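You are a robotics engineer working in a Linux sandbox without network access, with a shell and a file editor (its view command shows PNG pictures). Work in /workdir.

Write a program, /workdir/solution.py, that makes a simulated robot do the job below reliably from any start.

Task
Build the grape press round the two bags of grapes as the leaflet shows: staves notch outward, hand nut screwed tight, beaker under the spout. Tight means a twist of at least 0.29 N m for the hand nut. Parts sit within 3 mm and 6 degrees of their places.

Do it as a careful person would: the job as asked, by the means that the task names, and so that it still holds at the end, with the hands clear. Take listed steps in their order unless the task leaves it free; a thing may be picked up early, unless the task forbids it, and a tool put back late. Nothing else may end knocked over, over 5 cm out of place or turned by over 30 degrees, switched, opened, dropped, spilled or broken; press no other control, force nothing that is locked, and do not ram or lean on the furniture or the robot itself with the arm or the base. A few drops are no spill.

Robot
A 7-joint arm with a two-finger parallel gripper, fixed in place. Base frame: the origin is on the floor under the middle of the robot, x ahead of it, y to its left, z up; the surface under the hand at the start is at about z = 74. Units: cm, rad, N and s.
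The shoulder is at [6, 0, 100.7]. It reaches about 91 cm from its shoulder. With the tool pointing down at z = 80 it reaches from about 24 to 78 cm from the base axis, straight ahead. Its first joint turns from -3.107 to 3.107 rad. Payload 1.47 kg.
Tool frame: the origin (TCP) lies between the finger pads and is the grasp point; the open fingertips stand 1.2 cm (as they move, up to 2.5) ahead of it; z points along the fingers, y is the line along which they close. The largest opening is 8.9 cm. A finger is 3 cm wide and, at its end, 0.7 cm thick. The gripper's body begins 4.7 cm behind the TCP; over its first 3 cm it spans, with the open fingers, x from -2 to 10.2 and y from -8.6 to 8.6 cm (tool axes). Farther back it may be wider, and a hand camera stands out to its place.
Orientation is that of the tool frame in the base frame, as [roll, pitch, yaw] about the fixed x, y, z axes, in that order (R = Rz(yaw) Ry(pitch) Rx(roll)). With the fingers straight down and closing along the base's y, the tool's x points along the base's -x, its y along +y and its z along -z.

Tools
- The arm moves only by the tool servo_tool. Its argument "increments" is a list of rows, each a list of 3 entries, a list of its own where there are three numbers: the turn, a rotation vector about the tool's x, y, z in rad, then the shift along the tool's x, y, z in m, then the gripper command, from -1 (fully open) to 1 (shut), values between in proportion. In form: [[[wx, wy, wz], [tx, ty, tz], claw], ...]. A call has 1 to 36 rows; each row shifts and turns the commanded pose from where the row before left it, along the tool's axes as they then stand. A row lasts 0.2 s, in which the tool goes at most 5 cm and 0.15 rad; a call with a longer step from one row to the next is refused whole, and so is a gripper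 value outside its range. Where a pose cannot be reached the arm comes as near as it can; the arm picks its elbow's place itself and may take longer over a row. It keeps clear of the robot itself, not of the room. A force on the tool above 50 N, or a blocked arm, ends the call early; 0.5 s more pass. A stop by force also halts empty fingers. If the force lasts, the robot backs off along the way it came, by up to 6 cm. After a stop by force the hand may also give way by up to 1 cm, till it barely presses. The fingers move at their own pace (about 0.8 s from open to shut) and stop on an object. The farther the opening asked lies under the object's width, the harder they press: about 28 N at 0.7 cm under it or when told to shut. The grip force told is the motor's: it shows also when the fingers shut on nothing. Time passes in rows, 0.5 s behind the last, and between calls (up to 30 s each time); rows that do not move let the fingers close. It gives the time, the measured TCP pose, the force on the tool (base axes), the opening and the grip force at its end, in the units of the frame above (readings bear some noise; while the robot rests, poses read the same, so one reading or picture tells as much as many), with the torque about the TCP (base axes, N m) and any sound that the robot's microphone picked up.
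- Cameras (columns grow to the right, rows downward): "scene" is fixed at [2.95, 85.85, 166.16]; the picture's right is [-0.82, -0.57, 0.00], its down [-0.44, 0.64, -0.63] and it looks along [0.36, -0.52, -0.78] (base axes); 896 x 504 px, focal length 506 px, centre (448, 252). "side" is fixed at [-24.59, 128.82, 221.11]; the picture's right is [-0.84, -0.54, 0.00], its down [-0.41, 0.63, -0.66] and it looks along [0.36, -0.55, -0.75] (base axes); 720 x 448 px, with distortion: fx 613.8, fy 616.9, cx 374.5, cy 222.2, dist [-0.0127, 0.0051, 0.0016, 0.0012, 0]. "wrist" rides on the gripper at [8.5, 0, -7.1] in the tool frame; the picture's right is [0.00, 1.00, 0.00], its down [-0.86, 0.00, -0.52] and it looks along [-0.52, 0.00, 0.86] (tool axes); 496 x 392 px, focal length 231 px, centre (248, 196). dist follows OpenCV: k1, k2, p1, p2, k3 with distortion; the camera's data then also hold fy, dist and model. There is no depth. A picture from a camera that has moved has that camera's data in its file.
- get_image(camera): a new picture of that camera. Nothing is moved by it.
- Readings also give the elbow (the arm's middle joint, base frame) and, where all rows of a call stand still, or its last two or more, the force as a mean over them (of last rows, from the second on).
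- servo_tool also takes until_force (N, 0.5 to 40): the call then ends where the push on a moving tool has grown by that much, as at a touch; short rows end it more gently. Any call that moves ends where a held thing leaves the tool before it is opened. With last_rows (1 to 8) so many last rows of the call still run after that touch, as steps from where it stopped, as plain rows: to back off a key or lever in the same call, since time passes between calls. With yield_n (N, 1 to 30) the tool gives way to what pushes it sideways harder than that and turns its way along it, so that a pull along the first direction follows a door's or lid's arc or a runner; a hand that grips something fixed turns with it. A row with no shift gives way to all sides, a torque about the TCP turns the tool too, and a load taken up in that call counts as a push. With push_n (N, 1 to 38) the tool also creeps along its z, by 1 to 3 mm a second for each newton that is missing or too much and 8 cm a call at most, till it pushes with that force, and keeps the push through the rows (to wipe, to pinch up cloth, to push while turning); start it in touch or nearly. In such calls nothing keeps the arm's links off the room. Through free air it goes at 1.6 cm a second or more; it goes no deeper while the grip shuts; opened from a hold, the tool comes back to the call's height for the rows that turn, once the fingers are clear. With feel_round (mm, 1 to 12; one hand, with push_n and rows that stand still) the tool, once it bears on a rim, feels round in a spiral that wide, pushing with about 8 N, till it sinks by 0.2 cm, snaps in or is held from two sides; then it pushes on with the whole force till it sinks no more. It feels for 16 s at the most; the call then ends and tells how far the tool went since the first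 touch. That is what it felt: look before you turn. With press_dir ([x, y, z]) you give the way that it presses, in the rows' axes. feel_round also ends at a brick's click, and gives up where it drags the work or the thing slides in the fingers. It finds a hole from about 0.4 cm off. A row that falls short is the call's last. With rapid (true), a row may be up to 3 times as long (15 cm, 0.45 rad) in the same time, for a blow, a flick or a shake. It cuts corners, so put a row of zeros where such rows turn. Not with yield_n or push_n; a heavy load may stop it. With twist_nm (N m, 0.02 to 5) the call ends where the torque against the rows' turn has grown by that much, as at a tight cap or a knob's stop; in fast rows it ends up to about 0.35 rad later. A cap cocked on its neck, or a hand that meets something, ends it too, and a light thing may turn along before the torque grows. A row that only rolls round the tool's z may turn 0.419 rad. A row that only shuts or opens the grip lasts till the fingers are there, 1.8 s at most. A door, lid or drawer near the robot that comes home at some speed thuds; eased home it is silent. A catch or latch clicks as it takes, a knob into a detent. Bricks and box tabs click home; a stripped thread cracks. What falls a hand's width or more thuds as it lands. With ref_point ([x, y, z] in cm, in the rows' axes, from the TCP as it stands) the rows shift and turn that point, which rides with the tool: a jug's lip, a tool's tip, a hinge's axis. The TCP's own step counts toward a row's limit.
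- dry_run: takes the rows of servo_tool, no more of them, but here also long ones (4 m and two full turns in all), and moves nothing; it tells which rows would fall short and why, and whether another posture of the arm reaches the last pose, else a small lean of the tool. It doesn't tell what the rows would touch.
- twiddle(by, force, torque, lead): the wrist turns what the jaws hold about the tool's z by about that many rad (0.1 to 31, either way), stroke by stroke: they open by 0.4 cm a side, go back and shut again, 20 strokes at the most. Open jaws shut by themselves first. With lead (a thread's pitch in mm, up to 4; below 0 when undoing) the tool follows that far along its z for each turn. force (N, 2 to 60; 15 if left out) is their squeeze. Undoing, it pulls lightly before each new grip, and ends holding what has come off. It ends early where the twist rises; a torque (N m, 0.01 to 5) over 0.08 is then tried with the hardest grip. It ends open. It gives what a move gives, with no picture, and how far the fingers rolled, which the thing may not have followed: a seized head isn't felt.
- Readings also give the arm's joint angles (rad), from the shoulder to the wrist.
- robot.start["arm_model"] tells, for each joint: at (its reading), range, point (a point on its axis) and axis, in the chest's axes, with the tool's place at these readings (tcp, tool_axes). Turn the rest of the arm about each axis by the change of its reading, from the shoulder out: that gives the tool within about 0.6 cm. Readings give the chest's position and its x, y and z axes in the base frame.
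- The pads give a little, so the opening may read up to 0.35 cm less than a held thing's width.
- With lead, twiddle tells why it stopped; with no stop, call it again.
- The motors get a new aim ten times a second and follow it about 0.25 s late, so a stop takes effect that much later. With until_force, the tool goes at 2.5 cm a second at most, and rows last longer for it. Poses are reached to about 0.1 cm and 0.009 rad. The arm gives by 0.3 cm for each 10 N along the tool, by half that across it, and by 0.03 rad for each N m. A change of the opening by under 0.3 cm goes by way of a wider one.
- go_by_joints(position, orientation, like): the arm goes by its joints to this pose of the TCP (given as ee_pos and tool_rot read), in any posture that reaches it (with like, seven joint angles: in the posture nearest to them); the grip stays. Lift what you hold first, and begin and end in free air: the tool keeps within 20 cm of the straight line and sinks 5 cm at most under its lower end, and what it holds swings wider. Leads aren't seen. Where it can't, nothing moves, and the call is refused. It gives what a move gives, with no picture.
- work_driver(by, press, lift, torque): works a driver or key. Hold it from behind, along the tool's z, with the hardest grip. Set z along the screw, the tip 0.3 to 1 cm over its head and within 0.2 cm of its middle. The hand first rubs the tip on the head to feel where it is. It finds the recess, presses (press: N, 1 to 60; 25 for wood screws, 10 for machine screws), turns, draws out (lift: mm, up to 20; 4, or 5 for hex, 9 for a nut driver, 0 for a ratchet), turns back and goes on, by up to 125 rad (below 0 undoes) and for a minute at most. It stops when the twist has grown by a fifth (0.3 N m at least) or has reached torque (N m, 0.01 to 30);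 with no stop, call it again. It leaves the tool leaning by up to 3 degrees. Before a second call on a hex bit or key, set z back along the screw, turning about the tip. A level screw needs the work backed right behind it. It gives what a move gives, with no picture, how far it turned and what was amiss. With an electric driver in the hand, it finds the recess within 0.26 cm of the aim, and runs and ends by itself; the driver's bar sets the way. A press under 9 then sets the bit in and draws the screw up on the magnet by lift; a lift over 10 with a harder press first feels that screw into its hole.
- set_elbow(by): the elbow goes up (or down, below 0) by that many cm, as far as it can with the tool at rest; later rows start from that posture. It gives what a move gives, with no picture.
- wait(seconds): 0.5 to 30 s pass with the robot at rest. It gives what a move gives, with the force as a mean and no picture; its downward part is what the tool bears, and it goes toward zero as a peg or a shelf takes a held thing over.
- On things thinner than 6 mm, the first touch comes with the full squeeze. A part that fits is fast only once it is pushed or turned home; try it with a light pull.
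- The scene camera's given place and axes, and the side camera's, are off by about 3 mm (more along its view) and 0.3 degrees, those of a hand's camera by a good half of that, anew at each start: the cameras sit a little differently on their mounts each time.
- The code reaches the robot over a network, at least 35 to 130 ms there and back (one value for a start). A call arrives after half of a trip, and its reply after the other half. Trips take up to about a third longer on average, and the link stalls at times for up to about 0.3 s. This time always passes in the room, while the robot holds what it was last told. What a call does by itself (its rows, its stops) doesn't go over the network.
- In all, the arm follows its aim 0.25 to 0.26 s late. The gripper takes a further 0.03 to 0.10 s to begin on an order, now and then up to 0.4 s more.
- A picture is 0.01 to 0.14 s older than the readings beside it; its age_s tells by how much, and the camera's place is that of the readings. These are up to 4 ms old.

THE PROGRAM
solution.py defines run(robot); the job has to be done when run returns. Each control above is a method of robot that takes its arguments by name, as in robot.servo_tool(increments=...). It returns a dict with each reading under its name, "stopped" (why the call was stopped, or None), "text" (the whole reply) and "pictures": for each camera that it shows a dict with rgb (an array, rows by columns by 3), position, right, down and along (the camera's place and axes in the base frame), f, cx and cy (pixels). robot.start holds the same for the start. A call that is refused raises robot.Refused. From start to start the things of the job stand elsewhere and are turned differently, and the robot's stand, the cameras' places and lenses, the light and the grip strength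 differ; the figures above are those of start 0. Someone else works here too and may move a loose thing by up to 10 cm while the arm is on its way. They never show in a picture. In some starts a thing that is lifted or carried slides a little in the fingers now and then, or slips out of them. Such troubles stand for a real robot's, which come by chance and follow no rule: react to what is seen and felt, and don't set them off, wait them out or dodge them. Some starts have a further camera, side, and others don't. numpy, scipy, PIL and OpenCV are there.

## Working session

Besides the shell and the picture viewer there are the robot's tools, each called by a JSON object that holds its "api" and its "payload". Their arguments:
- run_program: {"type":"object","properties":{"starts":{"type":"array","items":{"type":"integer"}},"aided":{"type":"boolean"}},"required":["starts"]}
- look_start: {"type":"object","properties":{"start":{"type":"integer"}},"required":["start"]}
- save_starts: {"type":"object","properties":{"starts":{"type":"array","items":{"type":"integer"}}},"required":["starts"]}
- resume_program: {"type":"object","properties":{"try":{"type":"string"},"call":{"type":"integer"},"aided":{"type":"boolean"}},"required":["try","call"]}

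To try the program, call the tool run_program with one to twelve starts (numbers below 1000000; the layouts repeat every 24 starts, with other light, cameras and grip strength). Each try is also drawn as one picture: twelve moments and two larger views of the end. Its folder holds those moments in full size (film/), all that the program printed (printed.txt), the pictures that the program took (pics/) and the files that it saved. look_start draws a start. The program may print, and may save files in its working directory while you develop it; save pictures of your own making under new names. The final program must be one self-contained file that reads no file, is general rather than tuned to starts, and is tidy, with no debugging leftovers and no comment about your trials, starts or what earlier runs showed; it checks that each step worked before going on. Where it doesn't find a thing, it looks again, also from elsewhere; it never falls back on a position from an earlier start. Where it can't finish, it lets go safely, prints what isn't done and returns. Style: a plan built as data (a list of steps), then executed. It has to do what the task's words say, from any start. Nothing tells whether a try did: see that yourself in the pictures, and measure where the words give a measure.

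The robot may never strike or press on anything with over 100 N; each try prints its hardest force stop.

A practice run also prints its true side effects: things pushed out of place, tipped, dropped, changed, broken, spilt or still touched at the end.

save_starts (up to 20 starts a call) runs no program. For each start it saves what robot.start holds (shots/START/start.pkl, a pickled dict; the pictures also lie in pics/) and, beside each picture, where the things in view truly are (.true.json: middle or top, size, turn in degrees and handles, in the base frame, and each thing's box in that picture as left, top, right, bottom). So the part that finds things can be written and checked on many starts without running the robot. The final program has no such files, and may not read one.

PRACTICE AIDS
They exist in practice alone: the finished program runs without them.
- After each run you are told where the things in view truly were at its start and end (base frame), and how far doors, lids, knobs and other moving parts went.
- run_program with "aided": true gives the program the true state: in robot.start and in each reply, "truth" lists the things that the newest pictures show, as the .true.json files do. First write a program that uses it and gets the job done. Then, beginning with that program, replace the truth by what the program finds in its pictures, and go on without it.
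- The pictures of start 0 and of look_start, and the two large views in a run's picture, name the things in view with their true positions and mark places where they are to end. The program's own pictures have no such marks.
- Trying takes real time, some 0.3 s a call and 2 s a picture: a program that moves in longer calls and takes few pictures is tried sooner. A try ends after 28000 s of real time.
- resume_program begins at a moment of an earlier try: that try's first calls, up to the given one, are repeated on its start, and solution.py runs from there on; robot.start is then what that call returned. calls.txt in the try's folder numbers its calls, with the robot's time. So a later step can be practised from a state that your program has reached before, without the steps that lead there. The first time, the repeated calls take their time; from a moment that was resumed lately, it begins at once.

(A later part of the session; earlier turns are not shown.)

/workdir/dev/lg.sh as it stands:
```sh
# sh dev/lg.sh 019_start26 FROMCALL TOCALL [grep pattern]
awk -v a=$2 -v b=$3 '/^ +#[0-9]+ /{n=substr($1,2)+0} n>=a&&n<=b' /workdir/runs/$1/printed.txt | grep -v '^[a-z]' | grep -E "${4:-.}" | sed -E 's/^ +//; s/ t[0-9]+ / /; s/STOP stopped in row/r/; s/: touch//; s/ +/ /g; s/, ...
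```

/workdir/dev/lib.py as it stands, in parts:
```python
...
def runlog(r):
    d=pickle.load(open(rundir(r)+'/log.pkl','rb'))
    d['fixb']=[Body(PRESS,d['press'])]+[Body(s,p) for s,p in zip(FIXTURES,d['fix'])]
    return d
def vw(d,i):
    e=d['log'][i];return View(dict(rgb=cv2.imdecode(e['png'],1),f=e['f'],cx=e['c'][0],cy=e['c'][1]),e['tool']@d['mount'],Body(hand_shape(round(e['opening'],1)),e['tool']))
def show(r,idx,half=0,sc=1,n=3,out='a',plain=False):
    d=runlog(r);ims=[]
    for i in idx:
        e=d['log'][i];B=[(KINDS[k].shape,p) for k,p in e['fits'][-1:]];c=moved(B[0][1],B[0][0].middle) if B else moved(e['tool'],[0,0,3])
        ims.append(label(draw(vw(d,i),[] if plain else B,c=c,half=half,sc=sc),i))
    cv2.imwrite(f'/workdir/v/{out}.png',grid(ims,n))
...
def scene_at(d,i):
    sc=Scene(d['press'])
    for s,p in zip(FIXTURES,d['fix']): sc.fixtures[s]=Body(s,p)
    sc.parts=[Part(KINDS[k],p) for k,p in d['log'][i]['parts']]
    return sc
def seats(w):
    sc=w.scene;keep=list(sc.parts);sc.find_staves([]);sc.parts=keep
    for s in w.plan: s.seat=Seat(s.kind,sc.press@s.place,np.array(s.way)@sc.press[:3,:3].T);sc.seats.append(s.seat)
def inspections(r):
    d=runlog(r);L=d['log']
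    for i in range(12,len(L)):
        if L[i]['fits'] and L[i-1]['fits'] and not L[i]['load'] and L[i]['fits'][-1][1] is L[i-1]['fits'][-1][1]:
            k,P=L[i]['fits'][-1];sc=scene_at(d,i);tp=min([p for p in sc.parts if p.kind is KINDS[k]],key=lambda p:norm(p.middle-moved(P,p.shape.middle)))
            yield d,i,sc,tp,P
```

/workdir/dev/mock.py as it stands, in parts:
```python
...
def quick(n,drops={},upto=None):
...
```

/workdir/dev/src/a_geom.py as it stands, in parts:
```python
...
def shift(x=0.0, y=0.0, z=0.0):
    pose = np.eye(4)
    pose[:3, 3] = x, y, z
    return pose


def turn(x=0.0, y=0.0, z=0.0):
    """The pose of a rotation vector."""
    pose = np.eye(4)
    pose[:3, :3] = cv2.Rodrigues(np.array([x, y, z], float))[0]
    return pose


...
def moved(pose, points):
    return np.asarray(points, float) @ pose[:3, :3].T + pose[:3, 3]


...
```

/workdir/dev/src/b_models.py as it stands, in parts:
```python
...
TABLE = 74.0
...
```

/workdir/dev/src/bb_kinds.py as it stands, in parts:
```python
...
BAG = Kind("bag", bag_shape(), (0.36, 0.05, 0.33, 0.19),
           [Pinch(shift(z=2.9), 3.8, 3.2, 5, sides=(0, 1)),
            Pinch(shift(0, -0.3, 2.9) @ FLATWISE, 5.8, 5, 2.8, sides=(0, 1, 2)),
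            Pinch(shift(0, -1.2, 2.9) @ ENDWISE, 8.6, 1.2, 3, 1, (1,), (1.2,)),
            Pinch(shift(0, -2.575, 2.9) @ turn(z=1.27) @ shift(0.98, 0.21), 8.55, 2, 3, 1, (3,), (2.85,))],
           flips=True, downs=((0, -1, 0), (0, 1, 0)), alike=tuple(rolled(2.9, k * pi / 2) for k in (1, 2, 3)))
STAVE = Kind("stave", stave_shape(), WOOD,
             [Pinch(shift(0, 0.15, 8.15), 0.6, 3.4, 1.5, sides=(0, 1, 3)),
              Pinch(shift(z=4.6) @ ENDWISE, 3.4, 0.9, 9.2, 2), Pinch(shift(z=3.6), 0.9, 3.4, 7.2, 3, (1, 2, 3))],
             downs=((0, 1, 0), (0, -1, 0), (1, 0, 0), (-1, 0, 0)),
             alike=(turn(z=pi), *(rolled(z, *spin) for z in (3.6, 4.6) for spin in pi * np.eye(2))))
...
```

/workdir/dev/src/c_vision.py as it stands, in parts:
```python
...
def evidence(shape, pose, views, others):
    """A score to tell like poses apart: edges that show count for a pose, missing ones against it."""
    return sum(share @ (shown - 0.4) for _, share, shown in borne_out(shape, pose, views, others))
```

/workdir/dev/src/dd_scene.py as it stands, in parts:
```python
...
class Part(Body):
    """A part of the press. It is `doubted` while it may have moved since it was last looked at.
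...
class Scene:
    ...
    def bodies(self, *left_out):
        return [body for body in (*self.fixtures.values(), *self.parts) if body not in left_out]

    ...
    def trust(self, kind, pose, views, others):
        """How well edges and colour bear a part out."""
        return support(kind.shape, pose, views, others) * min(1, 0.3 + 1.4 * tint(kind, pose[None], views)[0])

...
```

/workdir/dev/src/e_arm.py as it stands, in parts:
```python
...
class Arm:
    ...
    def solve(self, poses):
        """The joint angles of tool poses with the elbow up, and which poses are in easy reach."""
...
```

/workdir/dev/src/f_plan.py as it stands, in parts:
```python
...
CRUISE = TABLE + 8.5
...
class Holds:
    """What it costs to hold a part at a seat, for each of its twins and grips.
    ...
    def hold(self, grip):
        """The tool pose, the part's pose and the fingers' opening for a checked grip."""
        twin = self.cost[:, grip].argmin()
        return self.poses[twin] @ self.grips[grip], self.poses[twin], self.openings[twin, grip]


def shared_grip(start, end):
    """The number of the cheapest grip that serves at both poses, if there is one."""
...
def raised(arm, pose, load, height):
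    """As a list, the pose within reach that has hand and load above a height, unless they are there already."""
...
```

```bash
cd /workdir; sh dev/lg.sh 022_start51 259 300; cd dev; export OMP_NUM_THREADS=1 OPENBLAS_NUM_THREADS=1; python -c "
from lib import *
d=runlog('022_start51');n=len(d['log'])
show('022_start51',[n-1,n-2,n-45,n-46,n-47,n-48],n=3)
print((inv(d['press'])@d['fix'][0]).round(2))
"; cat t18.py
```

```text
p74 examine stave: [-0.09 5.38 7.21] u5,8 y-179.9 trust 0.65 lead 10 moved [0.19 0.01] each [0.63 0.64]
== stave 6 /1 (call 259)
#260 go_by T[4.44 4.66 26.29] u-362,114v y67.9 F[ 0.5 -0.1 -0.6] o1.0 
#261 go_by T[-33.03 -19.48 26.41] u160,255v y-168.8 F[0. 0.2 0.7] o1.0 
#262 go_by T[-33.02 -19.44 17.11] u161,254v y-169.0 F[-0.4 -0.6 0.5] o1.0 
p75 #264 go_by T[-27.62 -17.68 17.31] u-211,132v y13.4 F[ 0. -0.4 -0.5] o1.0 
p76 examine stave: [-30.78 -16.44 1.20] u26,14 y-1.2 trust 0.71 lead 10 moved [0.28 0.03] each [0.7 0.69]
grip stave w 0.6 [-29.70 -16.16 11.38] u-284,-8v y178.5 tip [0.18 0.15 7.84] cost 0.57 way [[0.0, 0.0, 4.5], [0.0, 0.0, 2.7]]
#266 servo3 T[-27.63 -17.68 17.29] u-211,132v y13.5 F[0. 0.5 0.7] o2.2 
#267 go_by T[-28.46 -16.11 15.67] u-282,-8v y178.5 F[-0.3 1. -0.1] o2.2 
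p77 #269 servo10 u6 T[-29.68 -16.24 11.26] u-259,5v y178.2 F[-0.3 0.2 -0.1] o2.2 
#270 servo3 T[-29.68 -16.23 11.26] u-259,3v y178.2 F[-0.1 -0.4 -0.5] o0.59 
#271 servo6 u14 L[-30.63 -16.42 3.80] u0,6 y-1.7 F[-0.3 0.4 -0.4] o0.46 
#272 servo4 u14 L[-30.69 -16.46 5.55] u0,3 y-1.7 F[ 0.7 -0.3 -0.5] o0.34 
#273 go_by L[-30.73 -16.43 8.48] u0,3 y-1.8 F[0.2 0.6 0.1] o0.34 
#274 go_by L[-30.61 -16.39 8.52] u0,3 y-1.7 F[ 0.4 -0.5 0. ] o0.34 
p78 held: change [-0.373, -0.004, 1.46, 0.002, 0.068, 0.0] 0.3914932826496314 [-31.23 -16.40 7.07] u68,4 y-1.6
put stave [-3.85 3.85 7.20] u0,0 y-135.0
#276 go_by L[-31.22 -16.42 8.61] u68,5 y-1.7 F[-0.3 0.2 -0.5] o0.34 
#277 go_by L[-4.60 3.55 17.49] u3,-3 y-131.9 F[ 1.2 -0.4 0.1] o0.0 STOP the held thing left the tool {'heard': 'thud'}
#278 servo3 T[-4.92 2.93 29.21] u126,143v y48.1 F[ 0. -0.3 -0.4] o1.0 
!! Trouble the part slipped out of the fingers
== stave 6 /2 (call 278)
#279 go_by T[-25.17 -8.80 21.90] u222,200v y154.2 F[-0.1 -0.6 -0.4] o1.0 
p79 #281 go_by T[-17.82 -11.62 22.97] u-167,183v y-159.0 F[-0.4 -0.5 0. ] o1.0 
p80 #283 go_by T[-15.47 -16.63 20.79] u52,377v y-45.0 F[ 0.1 0. -0.7] o1.0 
p81 #285 go_by T[-13.38 -6.79 23.23] u0,2v y-2.5 F[-1.2 0.9 0.7] o1.0 
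p82 #287 go_by T[-11.65 0.72 21.32] u-220,-196v y66.2 F[ 0. 0.1 -0.2] o1.0 
p83 #289 go_by T[-18.73 -2.89 23.25] u0,0v y110.0 F[0.3 0.9 0.4] o1.0 
p84 found stave [-10.65 -2.71 0.44] u-233,-972v y166.5 0.68
#291 go_by T[-13.07 -11.69 11.51] u76,372v y173.6 F[-0.4 0.2 1.2] o1.0 
p85 #293 go_by T[-12.76 -5.60 14.74] u-75,-371v y60.0 F[-0.6 0. 0.2] o1.0 
p86 examine stave: [-10.65 -2.65 0.45] u-230,-973v y166.7 trust 0.76 lead 10 moved [0.06 0. ] each [0.76 0.75]
#295 go_by T[-13.07 -11.68 11.51] u76,375v y173.5 F[ 0.1 0.3 -0.2] o1.0 
p87 #297 go_by T[-12.83 -5.56 14.72] u-77,-371v y59.8 F[-0.2 0.5 0.2] o1.0 
p88 examine stave: [-10.64 -2.66 0.44] u-232,-973v y166.6 trust 0.77 lead 10 moved [0.02 0. ] each [0.75 0.78]
TEST shove stave [-10.64 -2.66 0.44] u-232,-973v y166.6
!! Trouble the hand cannot get at the stave
== stave 6 /3 (call 298)
#299 go_by T[-13.17 -11.62 11.47] u72,375v y173.5 F[ 0.1 -0.1 0.5] o1.0 
p89 
[[  1.     0.02  -0.   -27.41]
 [ -0.02   1.    -0.   -13.25]
 [  0.     0.     1.    -0.01]
 [  0.     0.     0.     1.  ]]
from mock import *
np.set_printoptions(precision=2,suppress=True)
d=runlog('019_start31');n=len(d['log']);sc=scene_at(d,n-1);m,w=quick(31);w.scene=sc;seats(w)
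k,P=d['log'][n-1]['fits'][-1];p=min(sc.parts,key=lambda q:norm(q.pose-P));B=inv(sc.press)
for _ in range(3):
    t=time.time();a,b=stroke(w.arm,sc,p);print((B@a@shift(z=2.4))[:3,3],(B@b)[:3,3]-(B@a)[:3,3],'z',(B@a)[:3,2],'y',(B@a)[:3,1],round(time.time()-t,1))
# random fallen parts round the press
rng=np.random.default_rng(int(sys.argv[1]));tot=0
for title in ('stave 6','half plate 2','block 1','disc','washer','hand nut','hoop','bag 2'):
    m,w=quick(int(rng.choice([26,30,31,35,40,45])),upto=title);sc=w.scene;st=[s for s in w.plan if s.title==title][0];p=w.choose(st);B=inv(sc.press);cnt=[0,0,0]
    while cnt[0]<12:
        xy=moved(sc.press,[[*rng.uniform(-16,16,2),0]]);R=p.kind.rests[rng.integers(len(p.kind.rests))]
        p.pose=shift(*xy[0])@turn(z=rng.uniform(0,7))@R;p.pose=shift(z=sc.ground(moved(p.pose,p.shape.corners)).max()-TABLE)@p.pose
        if gap(p,sc.bodies(p))<-.05 or buried(p.kind,p.pose[None],sc.bodies(p))[0]>0: continue
        cnt[0]+=1;t=time.time();h=w.holds(p,w.neighbours(p,p,8))
        if shared_grip(h,h) is not None: continue
        cnt[1]+=1;t1=time.time()
        try: a,b=stroke(w.arm,sc,p);r=((B@b)[:3,3]-(B@a)[:3,3],(B@a)[:3,2])
        except Trouble: r='NONE';cnt[2]+=1
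        print('  ',title,moved(B,p.middle),(B@p.pose)[:3,2],r,round(t1-t),round(time.time()-t1),flush=True)
    print(title,cnt,flush=True)
```

View /workdir/v/a.png

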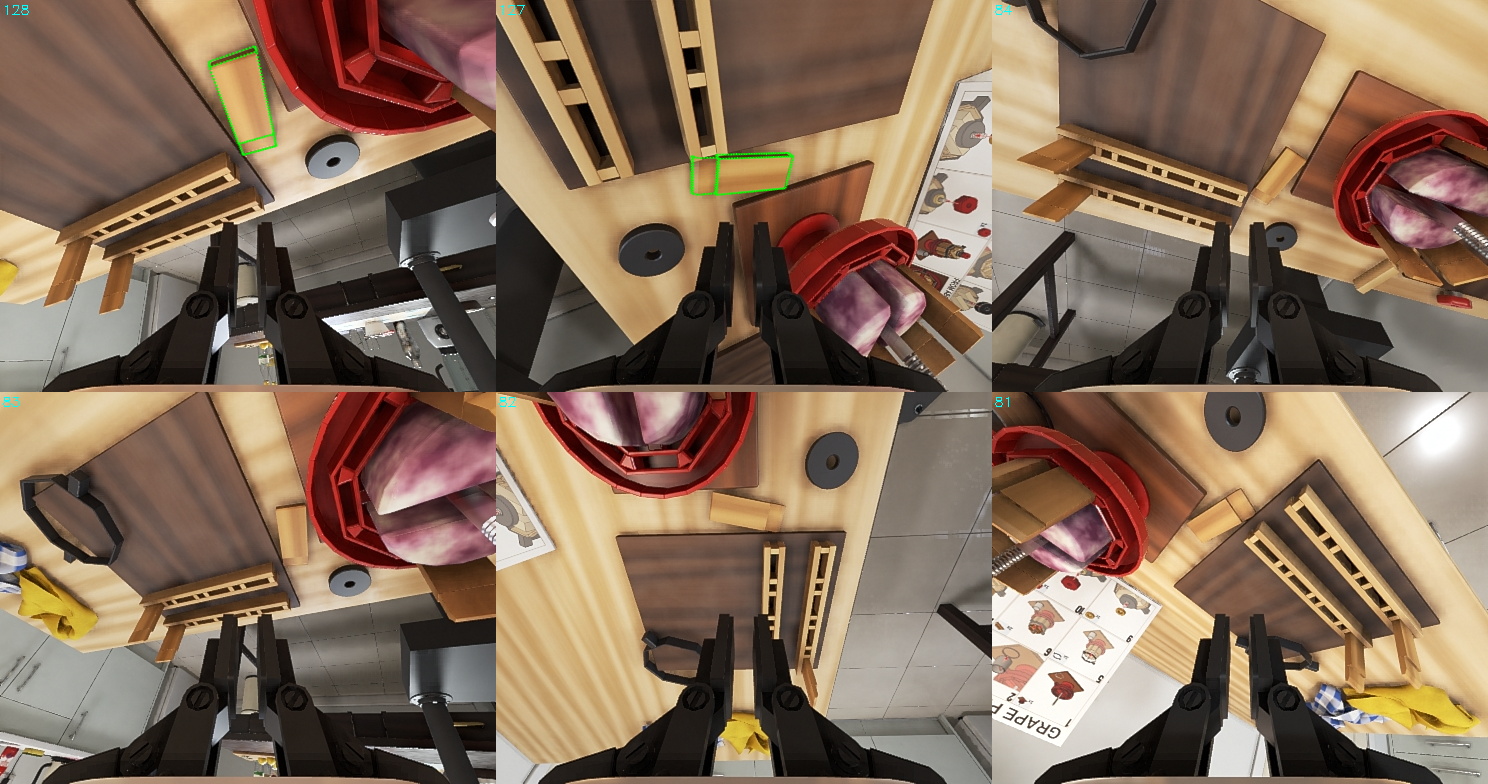

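```bash
cd /workdir/dev; cat > ev.py <<'E'
import re,glob,sys
for f in sorted(sum((glob.glob(f'/workdir/runs/{a}*/printed.txt') for a in sys.argv[1:]),[])):
    picks=0;out=[];tr=None
    for l in open(f):
        l=l.strip()
        if l.startswith('grip '):
            picks+=1;m=re.match(r'grip (.*) w ([\d.]+) .*tip (\[.*?\])',l);name=m[1]+' w'+m[2]+' '+re.sub(' +',' ',m[3]);tr=[];ev=False;test=False;lo=None
        if tr is None: continue
        if l.startswith('TEST drop'): test=True
        m=re.match(r'#(\d+) (\w+).* t(\d+) ([LT])\[(\S+) (\S+) (\S+)\].* o([\d.]+)',l)
        if m:
            call=m[1];o=float(m[8])
            if m[4]=='T' and not tr: lo=o;t0=int(m[3])
            if m[4]=='L' and m[2]!='twidd':
                if not tr: tr.append(f'o{lo}')
                if abs(o-lo)>.06: tr.append(f'{m[2]}@{int(m[3])-t0}s({float(m[5]):.0f},{float(m[6]):.0f},{float(m[7]):.0f})o{o}');lo=o
        m=re.match(r'held: change \[(.*?)\]',l)
        if m:
            c=[float(x) for x in m[1].split(',')]
            if abs(c[0])+abs(c[2])>.3 or abs(c[4])>.12: tr.append(f'#{call}slide({c[0]:.1f},{c[2]:.1f},r{c[4]:.2f})');ev=True
        if 'slipped out' in l and l.startswith('!!') and not test: tr.append(f'#{call}DROP');ev=True
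        if l.startswith('== ') or l.startswith('cpu'):
            if ev: out.append(f'   {picks} {name}: '+' '.join(tr))
            tr=None
    print(f.split('/')[3],picks);[print(o[:230]) for o in out]
E
python ev.py 016 018 019 020 022
```

```text
Traceback (most recent call last):
  File "/workdir/dev/ev.py", line 7, in <module>
    picks+=1;m=re.match(r'grip (.*) w ([\d.]+) .*tip (\[.*?\])',l);name=m[1]+' w'+m[2]+' '+re.sub(' +',' ',m[3]);tr=[];ev=False;test=False;lo=None
                                                                        ~^^^
TypeError: 'NoneType' object is not subscriptable
```

```bash
cd /workdir/dev; sed -i "s/\.\*tip (\\\\\[\.\*?\\\\\])',l)/(?:.*tip )?(\\\\[.*?\\\\])',l)/" ev.py; grep -n 'picks+=1' ev.py | cut -c1-150; python ev.py 016 018 019 020 022
```

```text
7:            picks+=1;m=re.match(r'grip (.*) w ([\d.]+) (?:.*tip )?(\[.*?\])',l);name=m[1]+' w'+m[2]+' '+re.sub(' +',' ',m[3]);tr=[];ev=False;test=FaTraceback (most recent call last):
  File "/workdir/dev/ev.py", line 7, in <module>
    picks+=1;m=re.match(r'grip (.*) w ([\d.]+) (?:.*tip )?(\[.*?\])',l);name=m[1]+' w'+m[2]+' '+re.sub(' +',' ',m[3]);tr=[];ev=False;test=False;lo=None
                                                                             ~^^^
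TypeError: 'NoneType' object is not subscriptable
```

```bash
cd /workdir/dev; sed -i "s/if l.startswith('grip '):/if re.match(r'grip .* w [0-9.]+ .*\\\\]',l):/" ev.py; python ev.py 016 018 019 020 022
```

```text
016_start29 0
016_start32 0
016_start36 0
016_start39 0
018_start26 4
   4 stave w0.6 [0.14 0.15 7.84]: o0.6 #120slide(0.1,0.4,r0.51)
018_start29 10
   6 bag w3.8 [2.21 0. 3.29]: o3.63 #160slide(-0.2,0.7,r0.15)
   8 stave w0.6 [-0.14 0.15 7.84]: o0.58 #267slide(-0.1,0.3,r-0.01)
   9 stave w0.6 [0.14 0.15 7.84]: o0.58 servo5@1s(-0,-5,10)o0.0 #299DROP
   10 stave w0.6 [-0.14 0.15 7.84]: o0.62 #321slide(-0.1,0.2,r0.32) #323slide(-0.0,-0.2,r0.31) #325slide(0.1,0.2,r0.33) #327slide(0.6,0.8,r0.55)
018_start33 20
018_start42 21
   4 stave w0.6 [0.14 0.15 7.84]: o0.61 #132slide(-0.1,-0.2,r0.04)
   10 stave w0.6 [0.14 0.15 7.84]: o0.59 #310slide(-0.1,0.6,r0.21) #312slide(-0.0,0.1,r-0.14)
019_start26 21
   6 stave w0.9 [-0.18 0. 1.75]: o0.93 #184slide(1.0,1.8,r-0.02)
019_start31 13
   13 hoop w0.28 [0. 5.86 0.24]: o0.31 #408slide(-0.0,0.3,r-0.00)
019_start35 43
   8 bag w8.1 [ 0.53 -0.56 3.5 ]: o8.07 servo9@1s(29,2,4)o4.67 #283DROP
   9 beaker w5.2 [-0.94 0. 1.4 ]: o5.06 #333slide(0.0,0.7,r0.20) go_by@10s(14,0,8)o0.0 #336DROP
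   14 bag w8.1 [ 0.44 -0.73 3.26]: o8.11 #479slide(-0.2,0.3,r0.03)
   21 stave w0.6 [0.18 0.15 7.84]: o0.6 #701slide(0.1,0.4,r0.03)
   22 stave w0.6 [0.14 0.15 7.84]: o0.61 #730slide(0.3,1.1,r0.00) go_by@10s(0,5,18)o0.51 #733slide(0.5,1.9,r-0.52)
   23 stave w3.4 [-0. -0.18 7.3 ]: o3.39 servo9@2s(-21,-1,6)o3.46 #823slide(-0.1,0.5,r-0.23)
019_start37 15
   3 bag w3.8 [-2.21 0. 3.29]: o3.67 servo8@3s(36,-14,5)o0.02 #162DROP
   5 bag w8.1 [ 0.44 -0.73 3.26]: o8.19 go_by@8s(11,3,17)o1.44 #236DROP
   7 bag w5.8 [-0. -0.7 2.9]: o6.06 #288slide(-0.0,0.1,r-0.16)
   11 bag w5.8 [-0. -1.4 2.9]: o6.11 go_by@4s(31,2,11)o6.05 go_by@5s(31,2,11)o0.0 #390DROP
020_start27 5
020_start33 11
020_start41 14
020_start45 16
022_start48 30
   8 stave w0.6 [0.18 0.15 7.84]: o0.62 #221slide(0.0,0.1,r0.38)
   9 stave w0.6 [0.18 0.15 7.84]: o0.59 #250slide(0.2,0.6,r0.46)
   10 stave w0.6 [0.18 0.15 7.84]: o0.6 #288slide(0.4,1.1,r0.44)
   11 stave w0.6 [0.18 0.15 7.84]: o0.6 #334slide(0.2,0.5,r0.33)
   12 stave w0.6 [0.18 0.15 7.84]: o0.61 #380slide(-0.0,-0.0,r0.67)
   14 stave w0.6 [-0.14 0.15 7.84]: o0.6 servo4@3s(-31,-9,6)o0.0 #475DROP
   22 half plate w6.16 [-0. -1.4 1.42]: o6.21 #710slide(-0.0,0.4,r-0.02)
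   28 hand nut w5.4 [0. 0. 0.25]: o5.27 go_by@8s(-0,-0,23)o0.0 #883DROP
   29 hand nut w5.4 [-0.16 -0.09 1.09]: o5.26 go_by@5s(15,9,9)o0.0 #913DROP
022_start49 20
   5 stave w0.6 [0.14 0.15 7.84]: o0.59 #159slide(0.1,0.4,r0.01)
   6 stave w0.6 [-0.14 0.15 7.84]: o0.6 #192slide(0.1,0.3,r-0.00)
   16 block w7.8 [0. 0. 1.]: o7.79 servo9@2s(24,-20,3)o0.0 #483DROP
022_start50 28
   3 bag w3.8 [2.21 0. 3.29]: o3.69 go_by@8s(6,-3,24)o0.0 #99DROP
   8 stave w0.6 [0.18 0.15 7.84]: o0.6 servo6@1s(-25,-13,4)o0.0 #246DROP
   10 stave w0.6 [-0.14 0.15 7.84]: o0.61 servo6@1s(-32,-7,4)o0.38 #324slide(-0.4,1.3,r0.09) go_by@7s(-28,-3,10)o0.0 #328DROP
   13 stave w0.6 [0.18 0.15 7.84]: o0.61 go_by@9s(-4,4,17)o0.0 #416DROP
   14 stave w3.4 [0. 0.28 3.96]: o3.4 #451slide(-0.1,0.3,r0.05)
   28 hand nut w5.4 [0. 0. 0.25]: o5.14 #847slide(-0.0,0.3,r0.02)
022_start51 9
   9 stave w0.6 [0.18 0.15 7.84]: o0.59 servo6@2s(-31,-16,4)o0.46 servo4@3s(-31,-16,6)o0.34 #274slide(-0.4,1.5,r0.07) go_by@9s(-5,4,17)o0.0 #278DROP
022_start52 21
022_start53 22
   1 beaker w5.2 [0. 0. 1.4]: o5.11 go_by@8s(15,-1,9)o0.0 #39DROP
   7 stave w0.6 [-0.14 0.15 7.84]: o0.6 #229slide(0.1,0.2,r-0.01)
022_start54 20
   11 stave w0.6 [-0.14 0.15 7.84]: o0.59 #361slide(-0.1,0.3,r0.01)
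   12 stave w0.6 [-0.14 0.15 7.84]: o0.6 #388slide(-0.1,0.4,r-0.00)
022_start55 19
```

```bash
cd /workdir; sh dev/lg.sh 022_start48 211 262; sh dev/lg.sh 022_start52 51 110 | grep -v servo[0-9]\ L | head -50
```

```text
#211 go_by T[-22.44 -15.76 17.04] u-232,99v y22.6 F[-0.1 0.4 -0.7] o0.79 
p63 examine stave: [-25.50 -15.15 1.27] u28,-3 y-5.0 trust 0.47 lead 5 moved [0.26 0.04] each [0.44 0.49]
grip stave w 0.6 [-24.39 -15.10 11.45] u-285,25v y-5.0 tip [0.18 0.15 7.84] cost 0.57 way [[0.0, 0.0, 4.5], [0.0, 0.0, 2.7]]
#213 servo3 T[-22.46 -15.76 17.03] u-230,99v y22.7 F[-1.3 -0.3 -0.6] o2.2 
#214 go_by T[-23.12 -15.26 15.74] u-285,26v y-5.1 F[-1.2 -1.1 -0.3] o2.2 
p64 #216 servo10 u6 T[-24.46 -15.06 11.54] u-292,22v y-5.0 F[0.2 0.3 0.1] o2.2 
#217 servo3 T[-24.45 -15.05 11.55] u-292,22v y-5.0 F[-0.5 -0.7 -0.6] o0.62 
#218 servo6 u14 L[-25.52 -15.21 3.74] u39,0 y-5.0 F[-0.4 -0.2 0.6] o0.62 
#219 servo4 u14 L[-25.54 -15.14 5.70] u39,0 y-5.0 F[ 0.7 -0.1 -0.2] o0.62 
#220 go_by L[-25.52 -15.15 8.50] u39,0 y-5.0 F[-0.5 0.3 -0.6] o0.62 
#221 go_by L[-25.52 -15.14 8.52] u39,0 y-5.0 F[ 0.3 -0.3 0.4] o0.62 
p65 held: change [0.026, -0.001, 0.103, 0.005, 0.384, -0.002] 0.46802425365514155 [-22.16 -15.39 8.80] u-338,28 y-4.9
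put stave [3.85 3.85 7.20] u-0,-0 y135.0
!! Trouble the stave sits askew in the fingers
== stave 4 /2 (call 222)
p66 held: change [0.014, 0.001, 0.03, 0.005, -0.006, -0.003] 0.506173077957216 [-22.21 -15.34 8.75] u-333,22 y-5.0
put stave [-19.12 -15.52 1.11] u0,-0 y-3.7
#224 go_by L[-19.10 -15.50 8.48] u-4,-2 y-3.7 F[0. 0. 0.4] o0.62 
#225 go_by L[-19.03 -15.46 5.59] u-3,-1 y-3.8 F[-0.1 0.2 -0.3] o0.62 
p67 held: change [0.073, -0.011, 0.087, 0.001, -0.358, -0.006] 0.5776010885145324 [-22.15 -15.21 6.18] u347,-28 y-3.7
#227 go_by L[-22.09 -15.22 9.01] u345,-28 y-3.7 F[-0.4 0.3 -1.3] o0.62 
#228 go_by L[-19.15 -15.56 8.44] u2,-3 y-3.9 F[-0.1 -0.2 -0.6] o0.62 
#229 go_by L[-19.12 -15.54 5.53] u3,-2 y-4.0 F[-0.5 0.2 -0.3] o0.62 
p68 held: change [0.004, -0.003, -0.01, -0.004, 0.008, 0.0] 0.47481158393516054 [-19.04 -15.58 5.53] u-6,3 y-3.9
#231 servo4 u6 L[-18.98 -15.54 3.77] u-1,-3 y-3.8 F[ 0.2 -0.8 -0.2] o0.62 
p69 held: change [-0.001, -0.002, -0.006, -0.002, -0.003, -0.001] 0.5402751357869566 [-19.01 -15.55 3.77] u2,-2 y-3.7
#233 servo1 u10 L[-19.04 -15.50 3.72] u2,-2 y-3.7 F[ 0.3 -0.7 0.4] o0.62 
#234 servo23 u12 L[-19.17 -15.43 1.01] u0,-1 y-3.8 F[-1.1 -3.4 10.5] o0.62 
#235 servo3 T[-18.41 -15.37 11.57] u-279,8v y-4.3 F[-0.5 0.1 0.1] o0.81 
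#236 servo8 u14 T[-18.40 -15.49 14.88] u-279,8v y-4.3 F[1.1 0.4 0.6] o0.81 
#237 servo3 u14 T[-18.32 -15.23 16.00] u-284,17v y-4.1 F[ 1. 0.5 -0.4] o0.81 
#238 go_by T[-21.97 -14.69 16.83] u227,-104v y-159.5 F[ 0.2 0.4 -0.1] o0.81 
p70 #240 go_by T[-16.39 -16.18 16.91] u-225,107v y20.3 F[-0.3 -0.4 0. ] o0.81 
p71 examine stave: [-20.14 -15.58 1.46] u90,-3 y-5.4 trust 0.47 lead 10 moved [1.08 0.09] each [0.44 0.48]
grip stave w 0.6 [-18.39 -15.53 11.56] u-344,27v y-5.5 tip [0.18 0.15 7.84] cost 0.57 way [[0.0, 0.0, 4.5], [0.0, 0.0, 2.7]]
#242 servo3 T[-16.38 -16.18 16.90] u-226,107v y20.4 F[-0.1 0. 0. ] o2.21 
#243 go_by T[-16.84 -15.67 15.69] u-346,24v y-5.6 F[-0.8 0. 0.4] o2.21 
p72 #245 servo10 u6 T[-18.47 -15.58 11.56] u-346,25v y-5.5 F[0.1 0.2 0.4] o2.21 
#246 servo3 T[-18.46 -15.56 11.57] u-346,26v y-5.4 F[ 0.6 -1.1 0.1] o0.59 
#247 servo6 u14 L[-20.15 -15.54 4.20] u91,-0 y-5.4 F[ 0.1 0.7 -0.8] o0.59 
#248 servo4 u14 L[-20.00 -15.53 5.94] u91,-0 y-5.5 F[1. 0.4 0.2] o0.59 
#249 go_by L[-19.98 -15.59 8.61] u91,-0 y-5.4 F[ 0.1 -0.3 0.1] o0.59 
#250 go_by L[-20.08 -15.59 8.62] u91,-0 y-5.4 F[-0.2 -0.1 0. ] o0.59 
p73 held: change [0.233, -0.011, 0.576, 0.013, 0.464, -0.008] 0.6927638740736397 [-16.05 -15.82 8.40] u-364,26 y-5.1
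put stave [3.85 3.85 7.20] u-0,-0 y135.0
!! Trouble the stave sits askew in the fingers
== stave 4 /3 (call 251)
p74 held: change [-0.001, 0.004, 0.002, 0.002, 0.0, 0.0] 0.6885811763490912 [-16.05 -15.82 8.40] u-364,25 y-5.2
put stave [-19.12 -15.52 1.11] u0,-0 y-3.7
#253 go_by L[-16.01 -15.84 9.11] u-364,26 y-5.3 F[0.6 0.6 0.1] o0.59 
#254 go_by L[-19.08 -15.52 8.48] u-1,2 y-3.9 F[0.1 0.5 0. ] o0.59 
#255 go_by L[-19.07 -15.58 5.55] u-4,1 y-3.7 F[ 0. -0.3 -0.8] o0.59 
p75 held: change [0.2, -0.016, -0.186, -0.005, -0.113, -0.003] 0.5369714774811558 [-19.85 -15.53 5.68] u109,-4 y-3.6
#257 go_by L[-19.82 -15.55 8.67] u109,-3 y-3.6 F[ 0. -0.3 0.8] o0.59 
#258 go_by L[-19.08 -15.49 8.46] u-1,2 y-3.7 F[-0.1 0.1 0. ] o0.59 
#259 go_by L[-19.15 -15.65 5.59] u-1,3 y-3.6 F[-0.3 0.5 -0.4] o0.59 
p76 held: change [-0.375, 0.012, -0.442, 0.001, -0.042, 0.001] 0.5916880425801033 [-19.59 -15.62 6.18] u40,-0 y-3.7
#261 go_by L[-19.55 -15.69 8.59] u39,-1 y-3.7 F[ 0.3 -0.2 -0.2] o0.59 
#262 go_by L[-19.06 -15.54 8.47] u-1,0 y-3.8 F[0.6 1.1 0.2] o0.59 
p18 examine beaker: [11.37 0.07 1.10] u-0,0 y8.0 trust 0.72 lead 10 moved [0.11 0.12] each [0.64 0.78]
== bag 1 /1 (call 51)
#52 go_by T[6.81 11.64 16.91] u293,47v y166.5 F[ 0.8 0.6 -0.4] o5.47 
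p19 #54 go_by T[10.74 11.45 13.71] u-330,188v y55.2 F[ 0.8 -0.3 0.8] o5.47 
p20 examine bag: [6.48 13.28 -0.00] u-0,0 y-174.2 trust 0.78 lead 10 moved [0.06 0.01] each [0.75 0.78]
grip bag w 3.8 [9.31 13.57 5.64] u-257,-26v y5.8 tip [-2.21 0. 3.29] cost 2.00 way [[0.0, 0.0, 4.0]]
#56 servo3 T[10.72 11.46 13.71] u-329,188v y55.4 F[-0.6 0.6 0.2] o5.47 
#57 go_by T[10.50 13.73 11.02] u-257,-24v y5.5 F[-0.3 -0.1 0.4] o5.47 
#58 go_by T[10.43 13.63 10.03] u-258,-25v y5.6 F[ 0. 0.6 -0.5] o5.47 
p21 #60 servo10 u6 T[9.28 13.60 5.58] u-258,-27v y5.6 F[-0.6 -0.2 -0.2] o5.47 
#61 servo3 T[9.29 13.61 5.71] u-258,-25v y5.6 F[1.2 0.3 0.6] o3.71 
#62 servo8 u14 L[6.43 13.32 3.83] u-2,-1 y-174.4 F[ 0. -0.3 -2.2] o3.71 
#63 go_by L[6.66 11.34 8.53] u-2,-1 y-174.4 F[-0.8 0.6 -0.9] o3.71 
#64 go_by L[6.69 11.34 8.51] u-2,-1 y-174.4 F[ 0. 0.9 -1.1] o3.71 
p22 held: change [-0.009, 0.007, 0.025, -0.001, -0.003, -0.005] 0.6855074643087516 [6.66 11.32 8.50] u1,-1 y-174.1
put bag [0.00 2.67 7.20] u-0,-0 y-0.0
!! Trouble there is no free way
== bag 1 /2 (call 65)
p23 held: change [0.002, -0.001, -0.003, 0.0, 0.0, -0.0] 0.6912221822054255 [6.67 11.32 8.50] u1,-1 y-174.1
put bag [-8.00 -12.00 -0.00] u-0,0 y33.6
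#67 go_by L[7.58 4.39 27.40] u0,1 y-174.1 F[-0.2 0. -1.9] o3.71 
!! Trouble the robot refused: it found no way there; nothing moved
#78 go_by L[-8.06 -11.93 4.98] u2,-4 y33.8 F[-0.5 -0.5 -2. ] o3.71 
p24 held: change [0.023, -0.002, 0.019, 0.001, -0.007, 0.001] 0.727980699616525 [-8.04 -11.93 4.97] u-4,-8 y33.7
#80 servo4 u6 L[-8.01 -12.03 2.95] u2,1 y33.7 F[-0.3 -0.1 -0.5] o3.71 
p25 held: change [-0.008, -0.003, 0.008, 0.002, 0.0, -0.001] 0.7273212532585299 [-7.99 -12.03 2.95] u1,3 y33.7
#82 servo1 u10 L[-8.02 -12.02 2.85] u1,3 y33.7 F[-0.3 -0.2 -1.6] o3.71 
#83 servo25 u8 L[-8.10 -12.03 -0.03] u-8,-3 y33.5 F[-0.5 -0.5 0.2] o3.71 r 24 
#84 servo3 T[-10.42 -13.53 5.73] u208,135v y-146.8 F[-0.7 0. -0.5] o4.05 
#85 servo8 u14 T[-10.49 -13.63 9.67] u206,139v y-146.7 F[-0.3 0. 0. ] o4.05 
#86 servo3 u14 T[-10.39 -13.63 10.68] u206,139v y-146.7 F[ 0.2 0. -0.2] o4.05 
#87 go_by T[-10.45 -13.59 11.27] u206,139v y-146.7 F[-0.9 -0.2 -0.1] o4.05 
#88 go_by T[-8.68 -12.30 14.67] u3,3v y-149.3 F[-0.1 -0.1 0.2] o4.05 
p26 #90 go_by T[-8.70 -12.29 18.86] u3,3v y-149.3 F[ 0. 0.1 -0.5] o4.05 
#91 go_by T[-3.39 -12.34 19.89] u-375,60v y55.0 F[0.3 0.7 0.4] o4.05 
#92 go_by T[-3.41 -12.31 13.62] u-376,56v y55.2 F[0. 1.2 0.4] o4.05 
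p27 examine bag: [-8.11 -11.97 -0.00] u-0,0 y32.4 trust 0.78 lead 10 moved [0.07 0.02] each [0.8 0.74]
grip bag w 3.8 [-10.51 -13.50 5.64] u219,139v y-147.6 tip [-2.21 0. 3.29] cost 2.00 way [[0.0, 0.0, 4.0]]
#94 servo3 T[-3.41 -12.32 13.61] u-375,59v y55.1 F[-0.4 -0.5 -0.1] o5.41 
#95 go_by T[-11.57 -14.04 11.01] u218,143v y-147.6 F[-0.7 0.2 0.1] o5.41 
#96 go_by T[-11.56 -14.11 9.97] u220,140v y-147.6 F[ 0. -0.2 -0.5] o5.41 
p28 #98 servo9 u6 T[-10.54 -13.49 5.62] u220,139v y-147.7 F[0.2 0.2 0.1] o5.41 
#99 servo3 T[-10.56 -13.48 5.64] u221,138v y-147.7 F[ 0.7 0.4 -0.4] o3.7 
#100 servo8 u14 L[-8.15 -11.96 4.03] u-0,2 y32.3 F[-1.1 -0.4 -1. ] o3.7 
#101 go_by L[-8.16 -11.91 8.48] u-0,2 y32.3 F[-0.1 1. -1.6] o3.7 
#102 go_by L[-8.12 -11.99 8.49] u-1,1 y32.3 F[ 0.1 -0.4 -1.9] o3.7 
p29 held: change [0.025, 0.005, 0.119, -0.001, -0.022, -0.005] 0.6593973929580248 [-8.04 -11.93 8.42] u-20,-11 y32.6
put bag [0.00 2.67 7.20] u-0,-0 y-0.0
!! Trouble there is no free way
== bag 1 /3 (call 103)
```

```bash
cd /workdir/dev; export OMP_NUM_THREADS=1 OPENBLAS_NUM_THREADS=1; python -c "
from lib import *
show('022_start48',[62,63,70,71,65,67,73,75],half=90,sc=2.1,n=4)
"
```

```text
(no output)
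```

View /workdir/v/a.png

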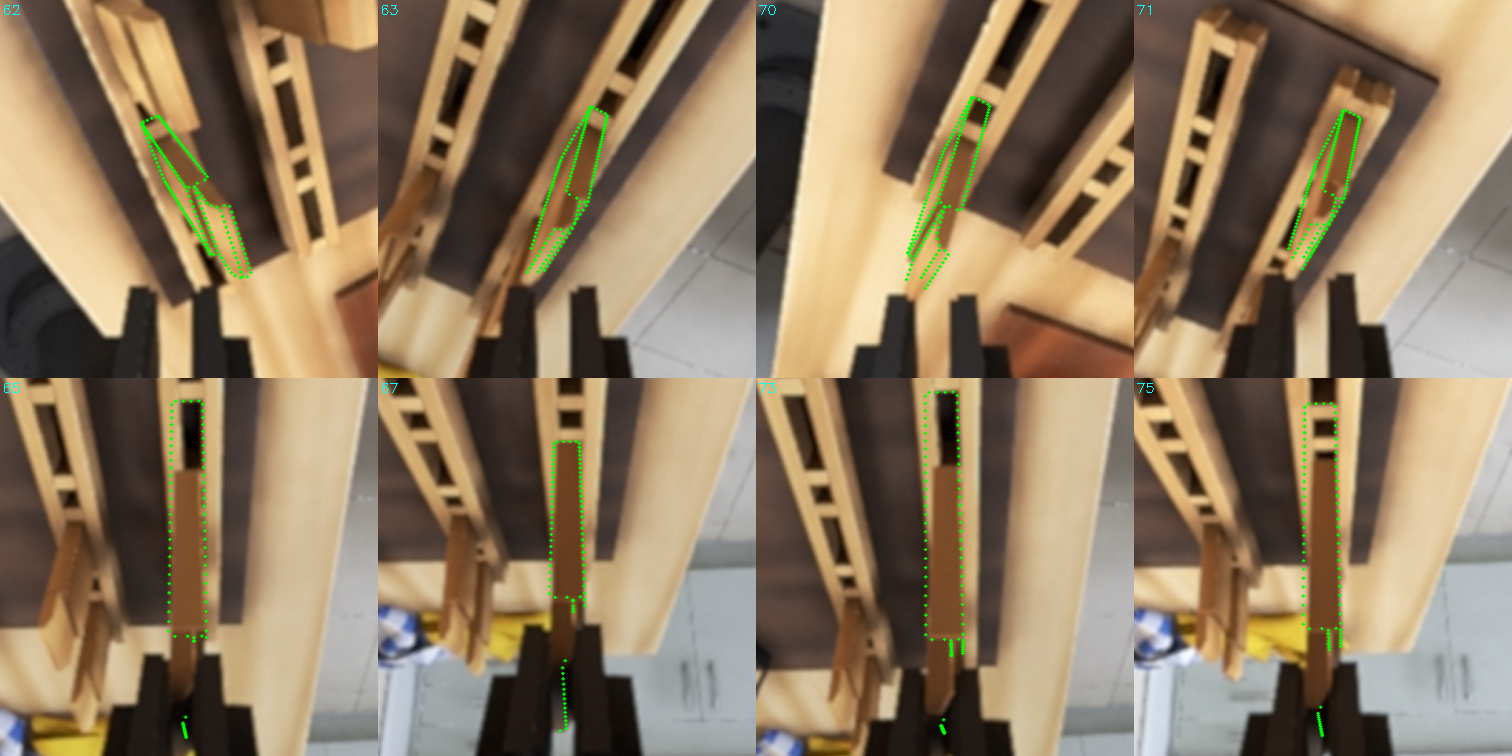

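```bash
cd /workdir/dev; export OMP_NUM_THREADS=1 OPENBLAS_NUM_THREADS=1; cat > t22.py <<'E'
from lib import *
np.set_printoptions(precision=2,suppress=True,linewidth=200)
R=[];Q=[]
for r in sorted(glob.glob('/workdir/runs/022_*')):
    for d,i,sc,tp,P in inspections(r.split('/')[-1]):
        if tp.kind is not STAVE or P[2,2]<.95: continue
        others=sc.bodies(tp);A=[]
        for j in (i-1,i):
            v=vw(d,j);e=moved(inv(P),v.eye)-[0,0,4.6];a=np.degrees(np.arctan2(-e[1],abs(e[0])));A.append(a)
            R.append((P[2,3]>TABLE+5,a,sc.trust(STAVE,P,[v],others),evidence(STAVE.shape,P,[v],others)-evidence(STAVE.shape,P@turn(z=pi),[v],others)))
        Q.append((P[2,3]>TABLE+5,max(np.abs(A)),np.arccos(min(1,P[2,2]))))
R=np.array(R);Q=np.array(Q)
for s in (0,1):
    for a in range(-90,90,20):
        m=R[(R[:,0]==s)&(R[:,1]>=a)&(R[:,1]<a+20)]
        if len(m): print(s,a,len(m),'trust',np.percentile(m[:,2],[10,50]),'margin',np.percentile(m[:,3],[0,10,50]))
    for a in range(0,90,15):
        m=Q[(Q[:,0]==s)&(Q[:,1]>=a)&(Q[:,1]<a+15)]
        if len(m): print('  maxangle',a,len(m),'tilt',np.percentile(m[:,2]*100,[50,90,100]))
E
python t22.py > /tmp/o1 2>&1 &
cat mock.py; cat > t23.py <<'E'
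from mock import *
np.set_printoptions(precision=2,suppress=True,linewidth=200)
d=runlog('022_start52');i=22;sc=scene_at(d,i);m,w=quick(28);w.scene=sc;seats(w);e=d['log'][i];arm=w.arm
arm.pose=arm.aim=e['tool'];arm.joints=arm.solve(arm.pose)[0][0];arm.opening=e['opening'];p=Part(BAG,e['load'][0][1]);w.load=[p]
seat=w.plan[1].seat;h=Holds(arm,sc,p,seat,False,3.8);print(shared_grip(h,h));goal=shift(*seat.way[0])@h.hold(0)[0];B=inv(sc.press);print(B@goal,arm.solve(goal))
for height in CRUISE + np.array([0, 4, 8, 12, 15, 19, 24, 30]):
    r=raised(arm,goal,w.load,height);print(height,[(B@x)[:3,3] for x in raised(arm,arm.pose,w.load,height)],[(B@x)[:3,3] for x in r])
print(arm.joints,moved(B,arm.shoulder))
E
python t23.py; wait; cat /tmp/o1
```

```text
# kinematic mock of the robot; vision replaced by truth after the survey
from lib import *
import traceback
F=pickle.load(open('fix.pkl','rb'))
class Mock:
    class Refused(Exception): pass
    def __init__(s,n,drops={}):
        s.start=start(n%24);s.d=survey(n);s.arm=Arm(s);s.pose=s.arm.pose;s.j=s.arm.joints;s.o=8.9;s.held=None;s.n=0;s.drops=dict(drops)
        s.sc=Scene(s.d['press'])
        for k,sh in (('rack',RACK),('tray',TRAY),('leaf',LEAFLET)): s.sc.fixtures[sh]=Body(sh,F[n][k])
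        s.sc.parts=[Part(KINDS[k],p) for k,p in pickle.load(open(f'/tmp/parts{n}.pkl','rb'))]
    def rep(s,st=None):
        s.n+=1
        return {'ee_pos':s.pose[:3,3],'tool_rot':Rotation.from_matrix(s.pose[:3,:3]).as_euler('xyz'),'joint angles':s.j,'opening':s.o,'ft_force':[0,0,0],'stopped':st}
    def set(s,p):
        s.pose=p
        if s.held: s.held.pose=p@s.rel
    def go_by_joints(s,position,orientation,like):
        p=shift(*position);p[:3,:3]=Rotation.from_euler('xyz',orientation).as_matrix();s.set(p);s.j=np.array(like)
        if s.held and s.held.kind.name in s.drops:
            s.held.pose=s.drops.pop(s.held.kind.name)(s);s.held=None;s.o=0;return s.rep('the held thing left the tool')
        return s.rep()
    def release(s):
        p=s.held;s.held=None
        if p.lowest<TABLE+4:
            flat=p.pose[:3,:3]@p.kind.nearest_down(p.pose);m=p.middle;ax=np.cross(flat,[0,0,-1])
            p.pose=shift(*m)@turn(*unit(ax)*np.arccos(min(1,-flat[2])))@shift(*-m)@p.pose
            p.pose=shift(z=s.sc.ground(m[None])[0]-p.lowest)@p.pose
    def servo_tool(s,increments,until_force=None):
        st=None
        for w,t,c in increments:
            o=(1-c)/2*s.arm.widest;new=s.pose@shift(*np.array(t)*100)@turn(*w)
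            if s.held and until_force and norm(t)<.0016 and new[2,3]<s.pose[2,3]-.05 and len(increments)>4:
                b=Body(s.held.shape,new@s.rel);gs=[s.sc.press@x.place for x in PLAN if x.kind is s.held.kind]
                gs=[g for g in gs if norm((moved(g,b.shape.middle)-b.middle)[:2])<.5]
                z=gs[0][2,3]+(1.05 if s.held.kind is NUT else 0) if gs else s.sc.ground(b.middle[None])[0]
                if b.lowest<z: s.set(shift(z=z-b.lowest)@new);st='touch';break
            s.set(new)
            if s.held and o>s.o+.1: s.release()
            if not s.held:
                if o<.01:
                    for p in s.sc.parts:
                        g=np.array(list(product(np.linspace(-1.5,1.5,13),np.arange(-s.o/2,s.o/2,.04),np.linspace(-3.5,0,15))));
                        for _ in range(2):
                            pts=g+[0,0,fingertip(o)];i=p.shape.distance(moved(inv(p.pose)@s.pose,pts))<0 if norm(p.middle-s.pose[:3,3])<12 else np.zeros(1,bool)
                            if i.any(): o=np.ptp(pts[i,1]);s.held=p;s.rel=inv(s.pose)@p.pose
                        if s.held: break
                s.o=o
        s.j=s.arm.solve(s.pose)[0][0]
        return s.rep(st)
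    def twiddle(s,by,**k):
        if by>0: s.set(shift(z=-1.05)@s.pose);s.held=None;s.o+=.8;return s.rep('the twist at the wrist rose to the torque asked for')
        s.set(shift(z=1.05)@s.pose);return s.rep()
M=[None];real={k:getattr(Scene,k) for k in ('settle','trust','stirred')};rsl=Worker.spot_lost
def near(kind,pose):
    c=[p for p in M[0].sc.parts if p.kind is kind and norm(p.middle-moved(pose,kind.shape.middle))<1.5]
    return (kind.nearest_twin(c[0].pose,pose),.7) if c else (pose,.1)
class FV:
    def __init__(s,w): s.eye=(w.arm.pose@w.mount)[:3,3]
def spot(w,views,place=None):
    for p in M[0].sc.parts:
        ks=[k for k,_ in w.lost]
        if p.kind in ks and all(norm(p.middle-q.middle)>.5 for q in w.scene.parts): w.scene.parts.append(Part(p.kind,p.pose));del w.lost[ks.index(p.kind)]
def held(w,part):
    if M[0].held: part.pose=part.kind.nearest_twin(M[0].rel,part.pose)
    return .7
Scene.settle=lambda s,kind,pose,*a:near(kind,pose);Scene.trust=lambda s,kind,pose,*a:near(kind,pose)[1];Scene.stirred=lambda *a:False
import lib;lib.evidence=lambda *a:0;lib.likeness=lambda s,p,v,b:np.zeros(len(p)) if isinstance(v[0],FV) else likeness(s,p,v,b)
Worker.spot_lost=spot;Worker.see_held=held
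Worker.snap=lambda w:M[0].d['V'].pop(0) if M[0].d['V'] else FV(w)
def quick(n,drops={},upto=None):
    m=M[0]=Mock(n,drops);m.d['V']=[];w=Worker(m,[copy(x) for x in PLAN]);w.scene=Scene(m.sc.press);w.scene.fixtures=m.sc.fixtures
    used=[];seats(w)
    for st in w.plan:
        if st.title==upto or upto is None: break
        p=[p for p in m.sc.parts if p.kind is st.kind and p not in used][0];p.pose=m.sc.press@st.place;used.append(p)
    w.scene.parts=[Part(p.kind,p.pose) for p in m.sc.parts]
    for st,p in zip(w.plan,used): st.part=w.scene.parts[m.sc.parts.index(p)]
    return m,w
if __name__=='__main__':
  for n in map(int,sys.argv[1:]):
    t=time.time();M[0]=Mock(n);print('start',n)
    try: run(M[0])
    except Exception: print(traceback.format_exc())
    print(n,'calls',M[0].n,'cpu',round(time.time()-t),flush=True)
0
[[-0.97  0.    0.26 -2.85]
 [-0.    1.    0.    4.17]
 [-0.26 -0.   -0.97 18.91]
 [ 0.    0.    0.    1.  ]] (array([[-0.36,  0.81,  0.  ,  0.98, -0.24,  1.47, -1.11]]), array([ True]))
82.5 [] []
86.5 [array([ 9.51, 11.62, 18.22])] []
90.5 [array([ 9.78,  9.63, 22.22])] [array([-2.85,  4.17, 22.21])]
94.5 [array([ 9.78,  9.63, 26.22])] [array([-2.18,  2.28, 26.21])]
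97.5 [array([10.04,  7.65, 29.22])] [array([-2.18,  2.28, 29.21])]
101.5 [array([10.44,  4.68, 33.22])] [array([-1.52,  0.4 , 33.21])]
106.5 [array([10.84,  1.71, 38.22])] [array([-0.53, -2.43, 38.21])]
112.5 [array([11.37, -2.26, 44.22])] [array([ 1.79, -9.04, 44.21])]
[-0.74  0.94  0.    0.89  0.27  1.33  1.46] [ 18.73 -57.2   26.69]
0 -90 3 trust [0.49 0.64] margin [ 8.92 10.11 14.87]
0 -50 1 trust [0.8 0.8] margin [26.81 26.81 26.81]
0 -30 22 trust [0.44 0.52] margin [ 7.89  9.13 11.53]
0 -10 64 trust [0.42 0.55] margin [ 3.96  8.18 12.79]
0 10 41 trust [0.46 0.61] margin [ 9.   14.12 19.12]
0 30 9 trust [0.52 0.6 ] margin [14.54 22.28 26.77]
0 50 1 trust [0.7 0.7] margin [20.93 20.93 20.93]
0 70 1 trust [0.6 0.6] margin [8.01 8.01 8.01]
  maxangle 0 35 tilt [0.63 7.3  9.78]
  maxangle 15 25 tilt [0.   2.36 3.33]
  maxangle 30 7 tilt [0.   3.14 3.73]
  maxangle 45 1 tilt [0. 0. 0.]
  maxangle 60 1 tilt [0. 0. 0.]
  maxangle 75 2 tilt [2.02 3.64 4.05]
1 -90 3 trust [0.48 0.61] margin [16.75 17.46 20.31]
1 -70 7 trust [0.44 0.65] margin [17.61 20.13 23.75]
1 -50 13 trust [0.43 0.63] margin [17.76 18.28 20.92]
1 -30 15 trust [0.52 0.6 ] margin [ 6.98  9.37 14.85]
1 -10 10 trust [0.4  0.48] margin [ 8.31 10.05 14.7 ]
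1 10 36 trust [0.55 0.68] margin [10.73 16.88 22.05]
1 30 15 trust [0.59 0.65] margin [ 7.95 12.83 19.4 ]
1 50 12 trust [0.63 0.78] margin [12.63 14.38 20.9 ]
1 70 11 trust [0.62 0.75] margin [10.81 14.09 17.31]
  maxangle 0 1 tilt [1.51 1.51 1.51]
  maxangle 15 19 tilt [0.72 2.49 3.36]
  maxangle 30 15 tilt [0.65 1.43 4.86]
  maxangle 45 7 tilt [0.66 1.42 1.66]
  maxangle 60 12 tilt [0.78 1.34 1.65]
  maxangle 75 7 tilt [0.83 0.94 0.95]
```

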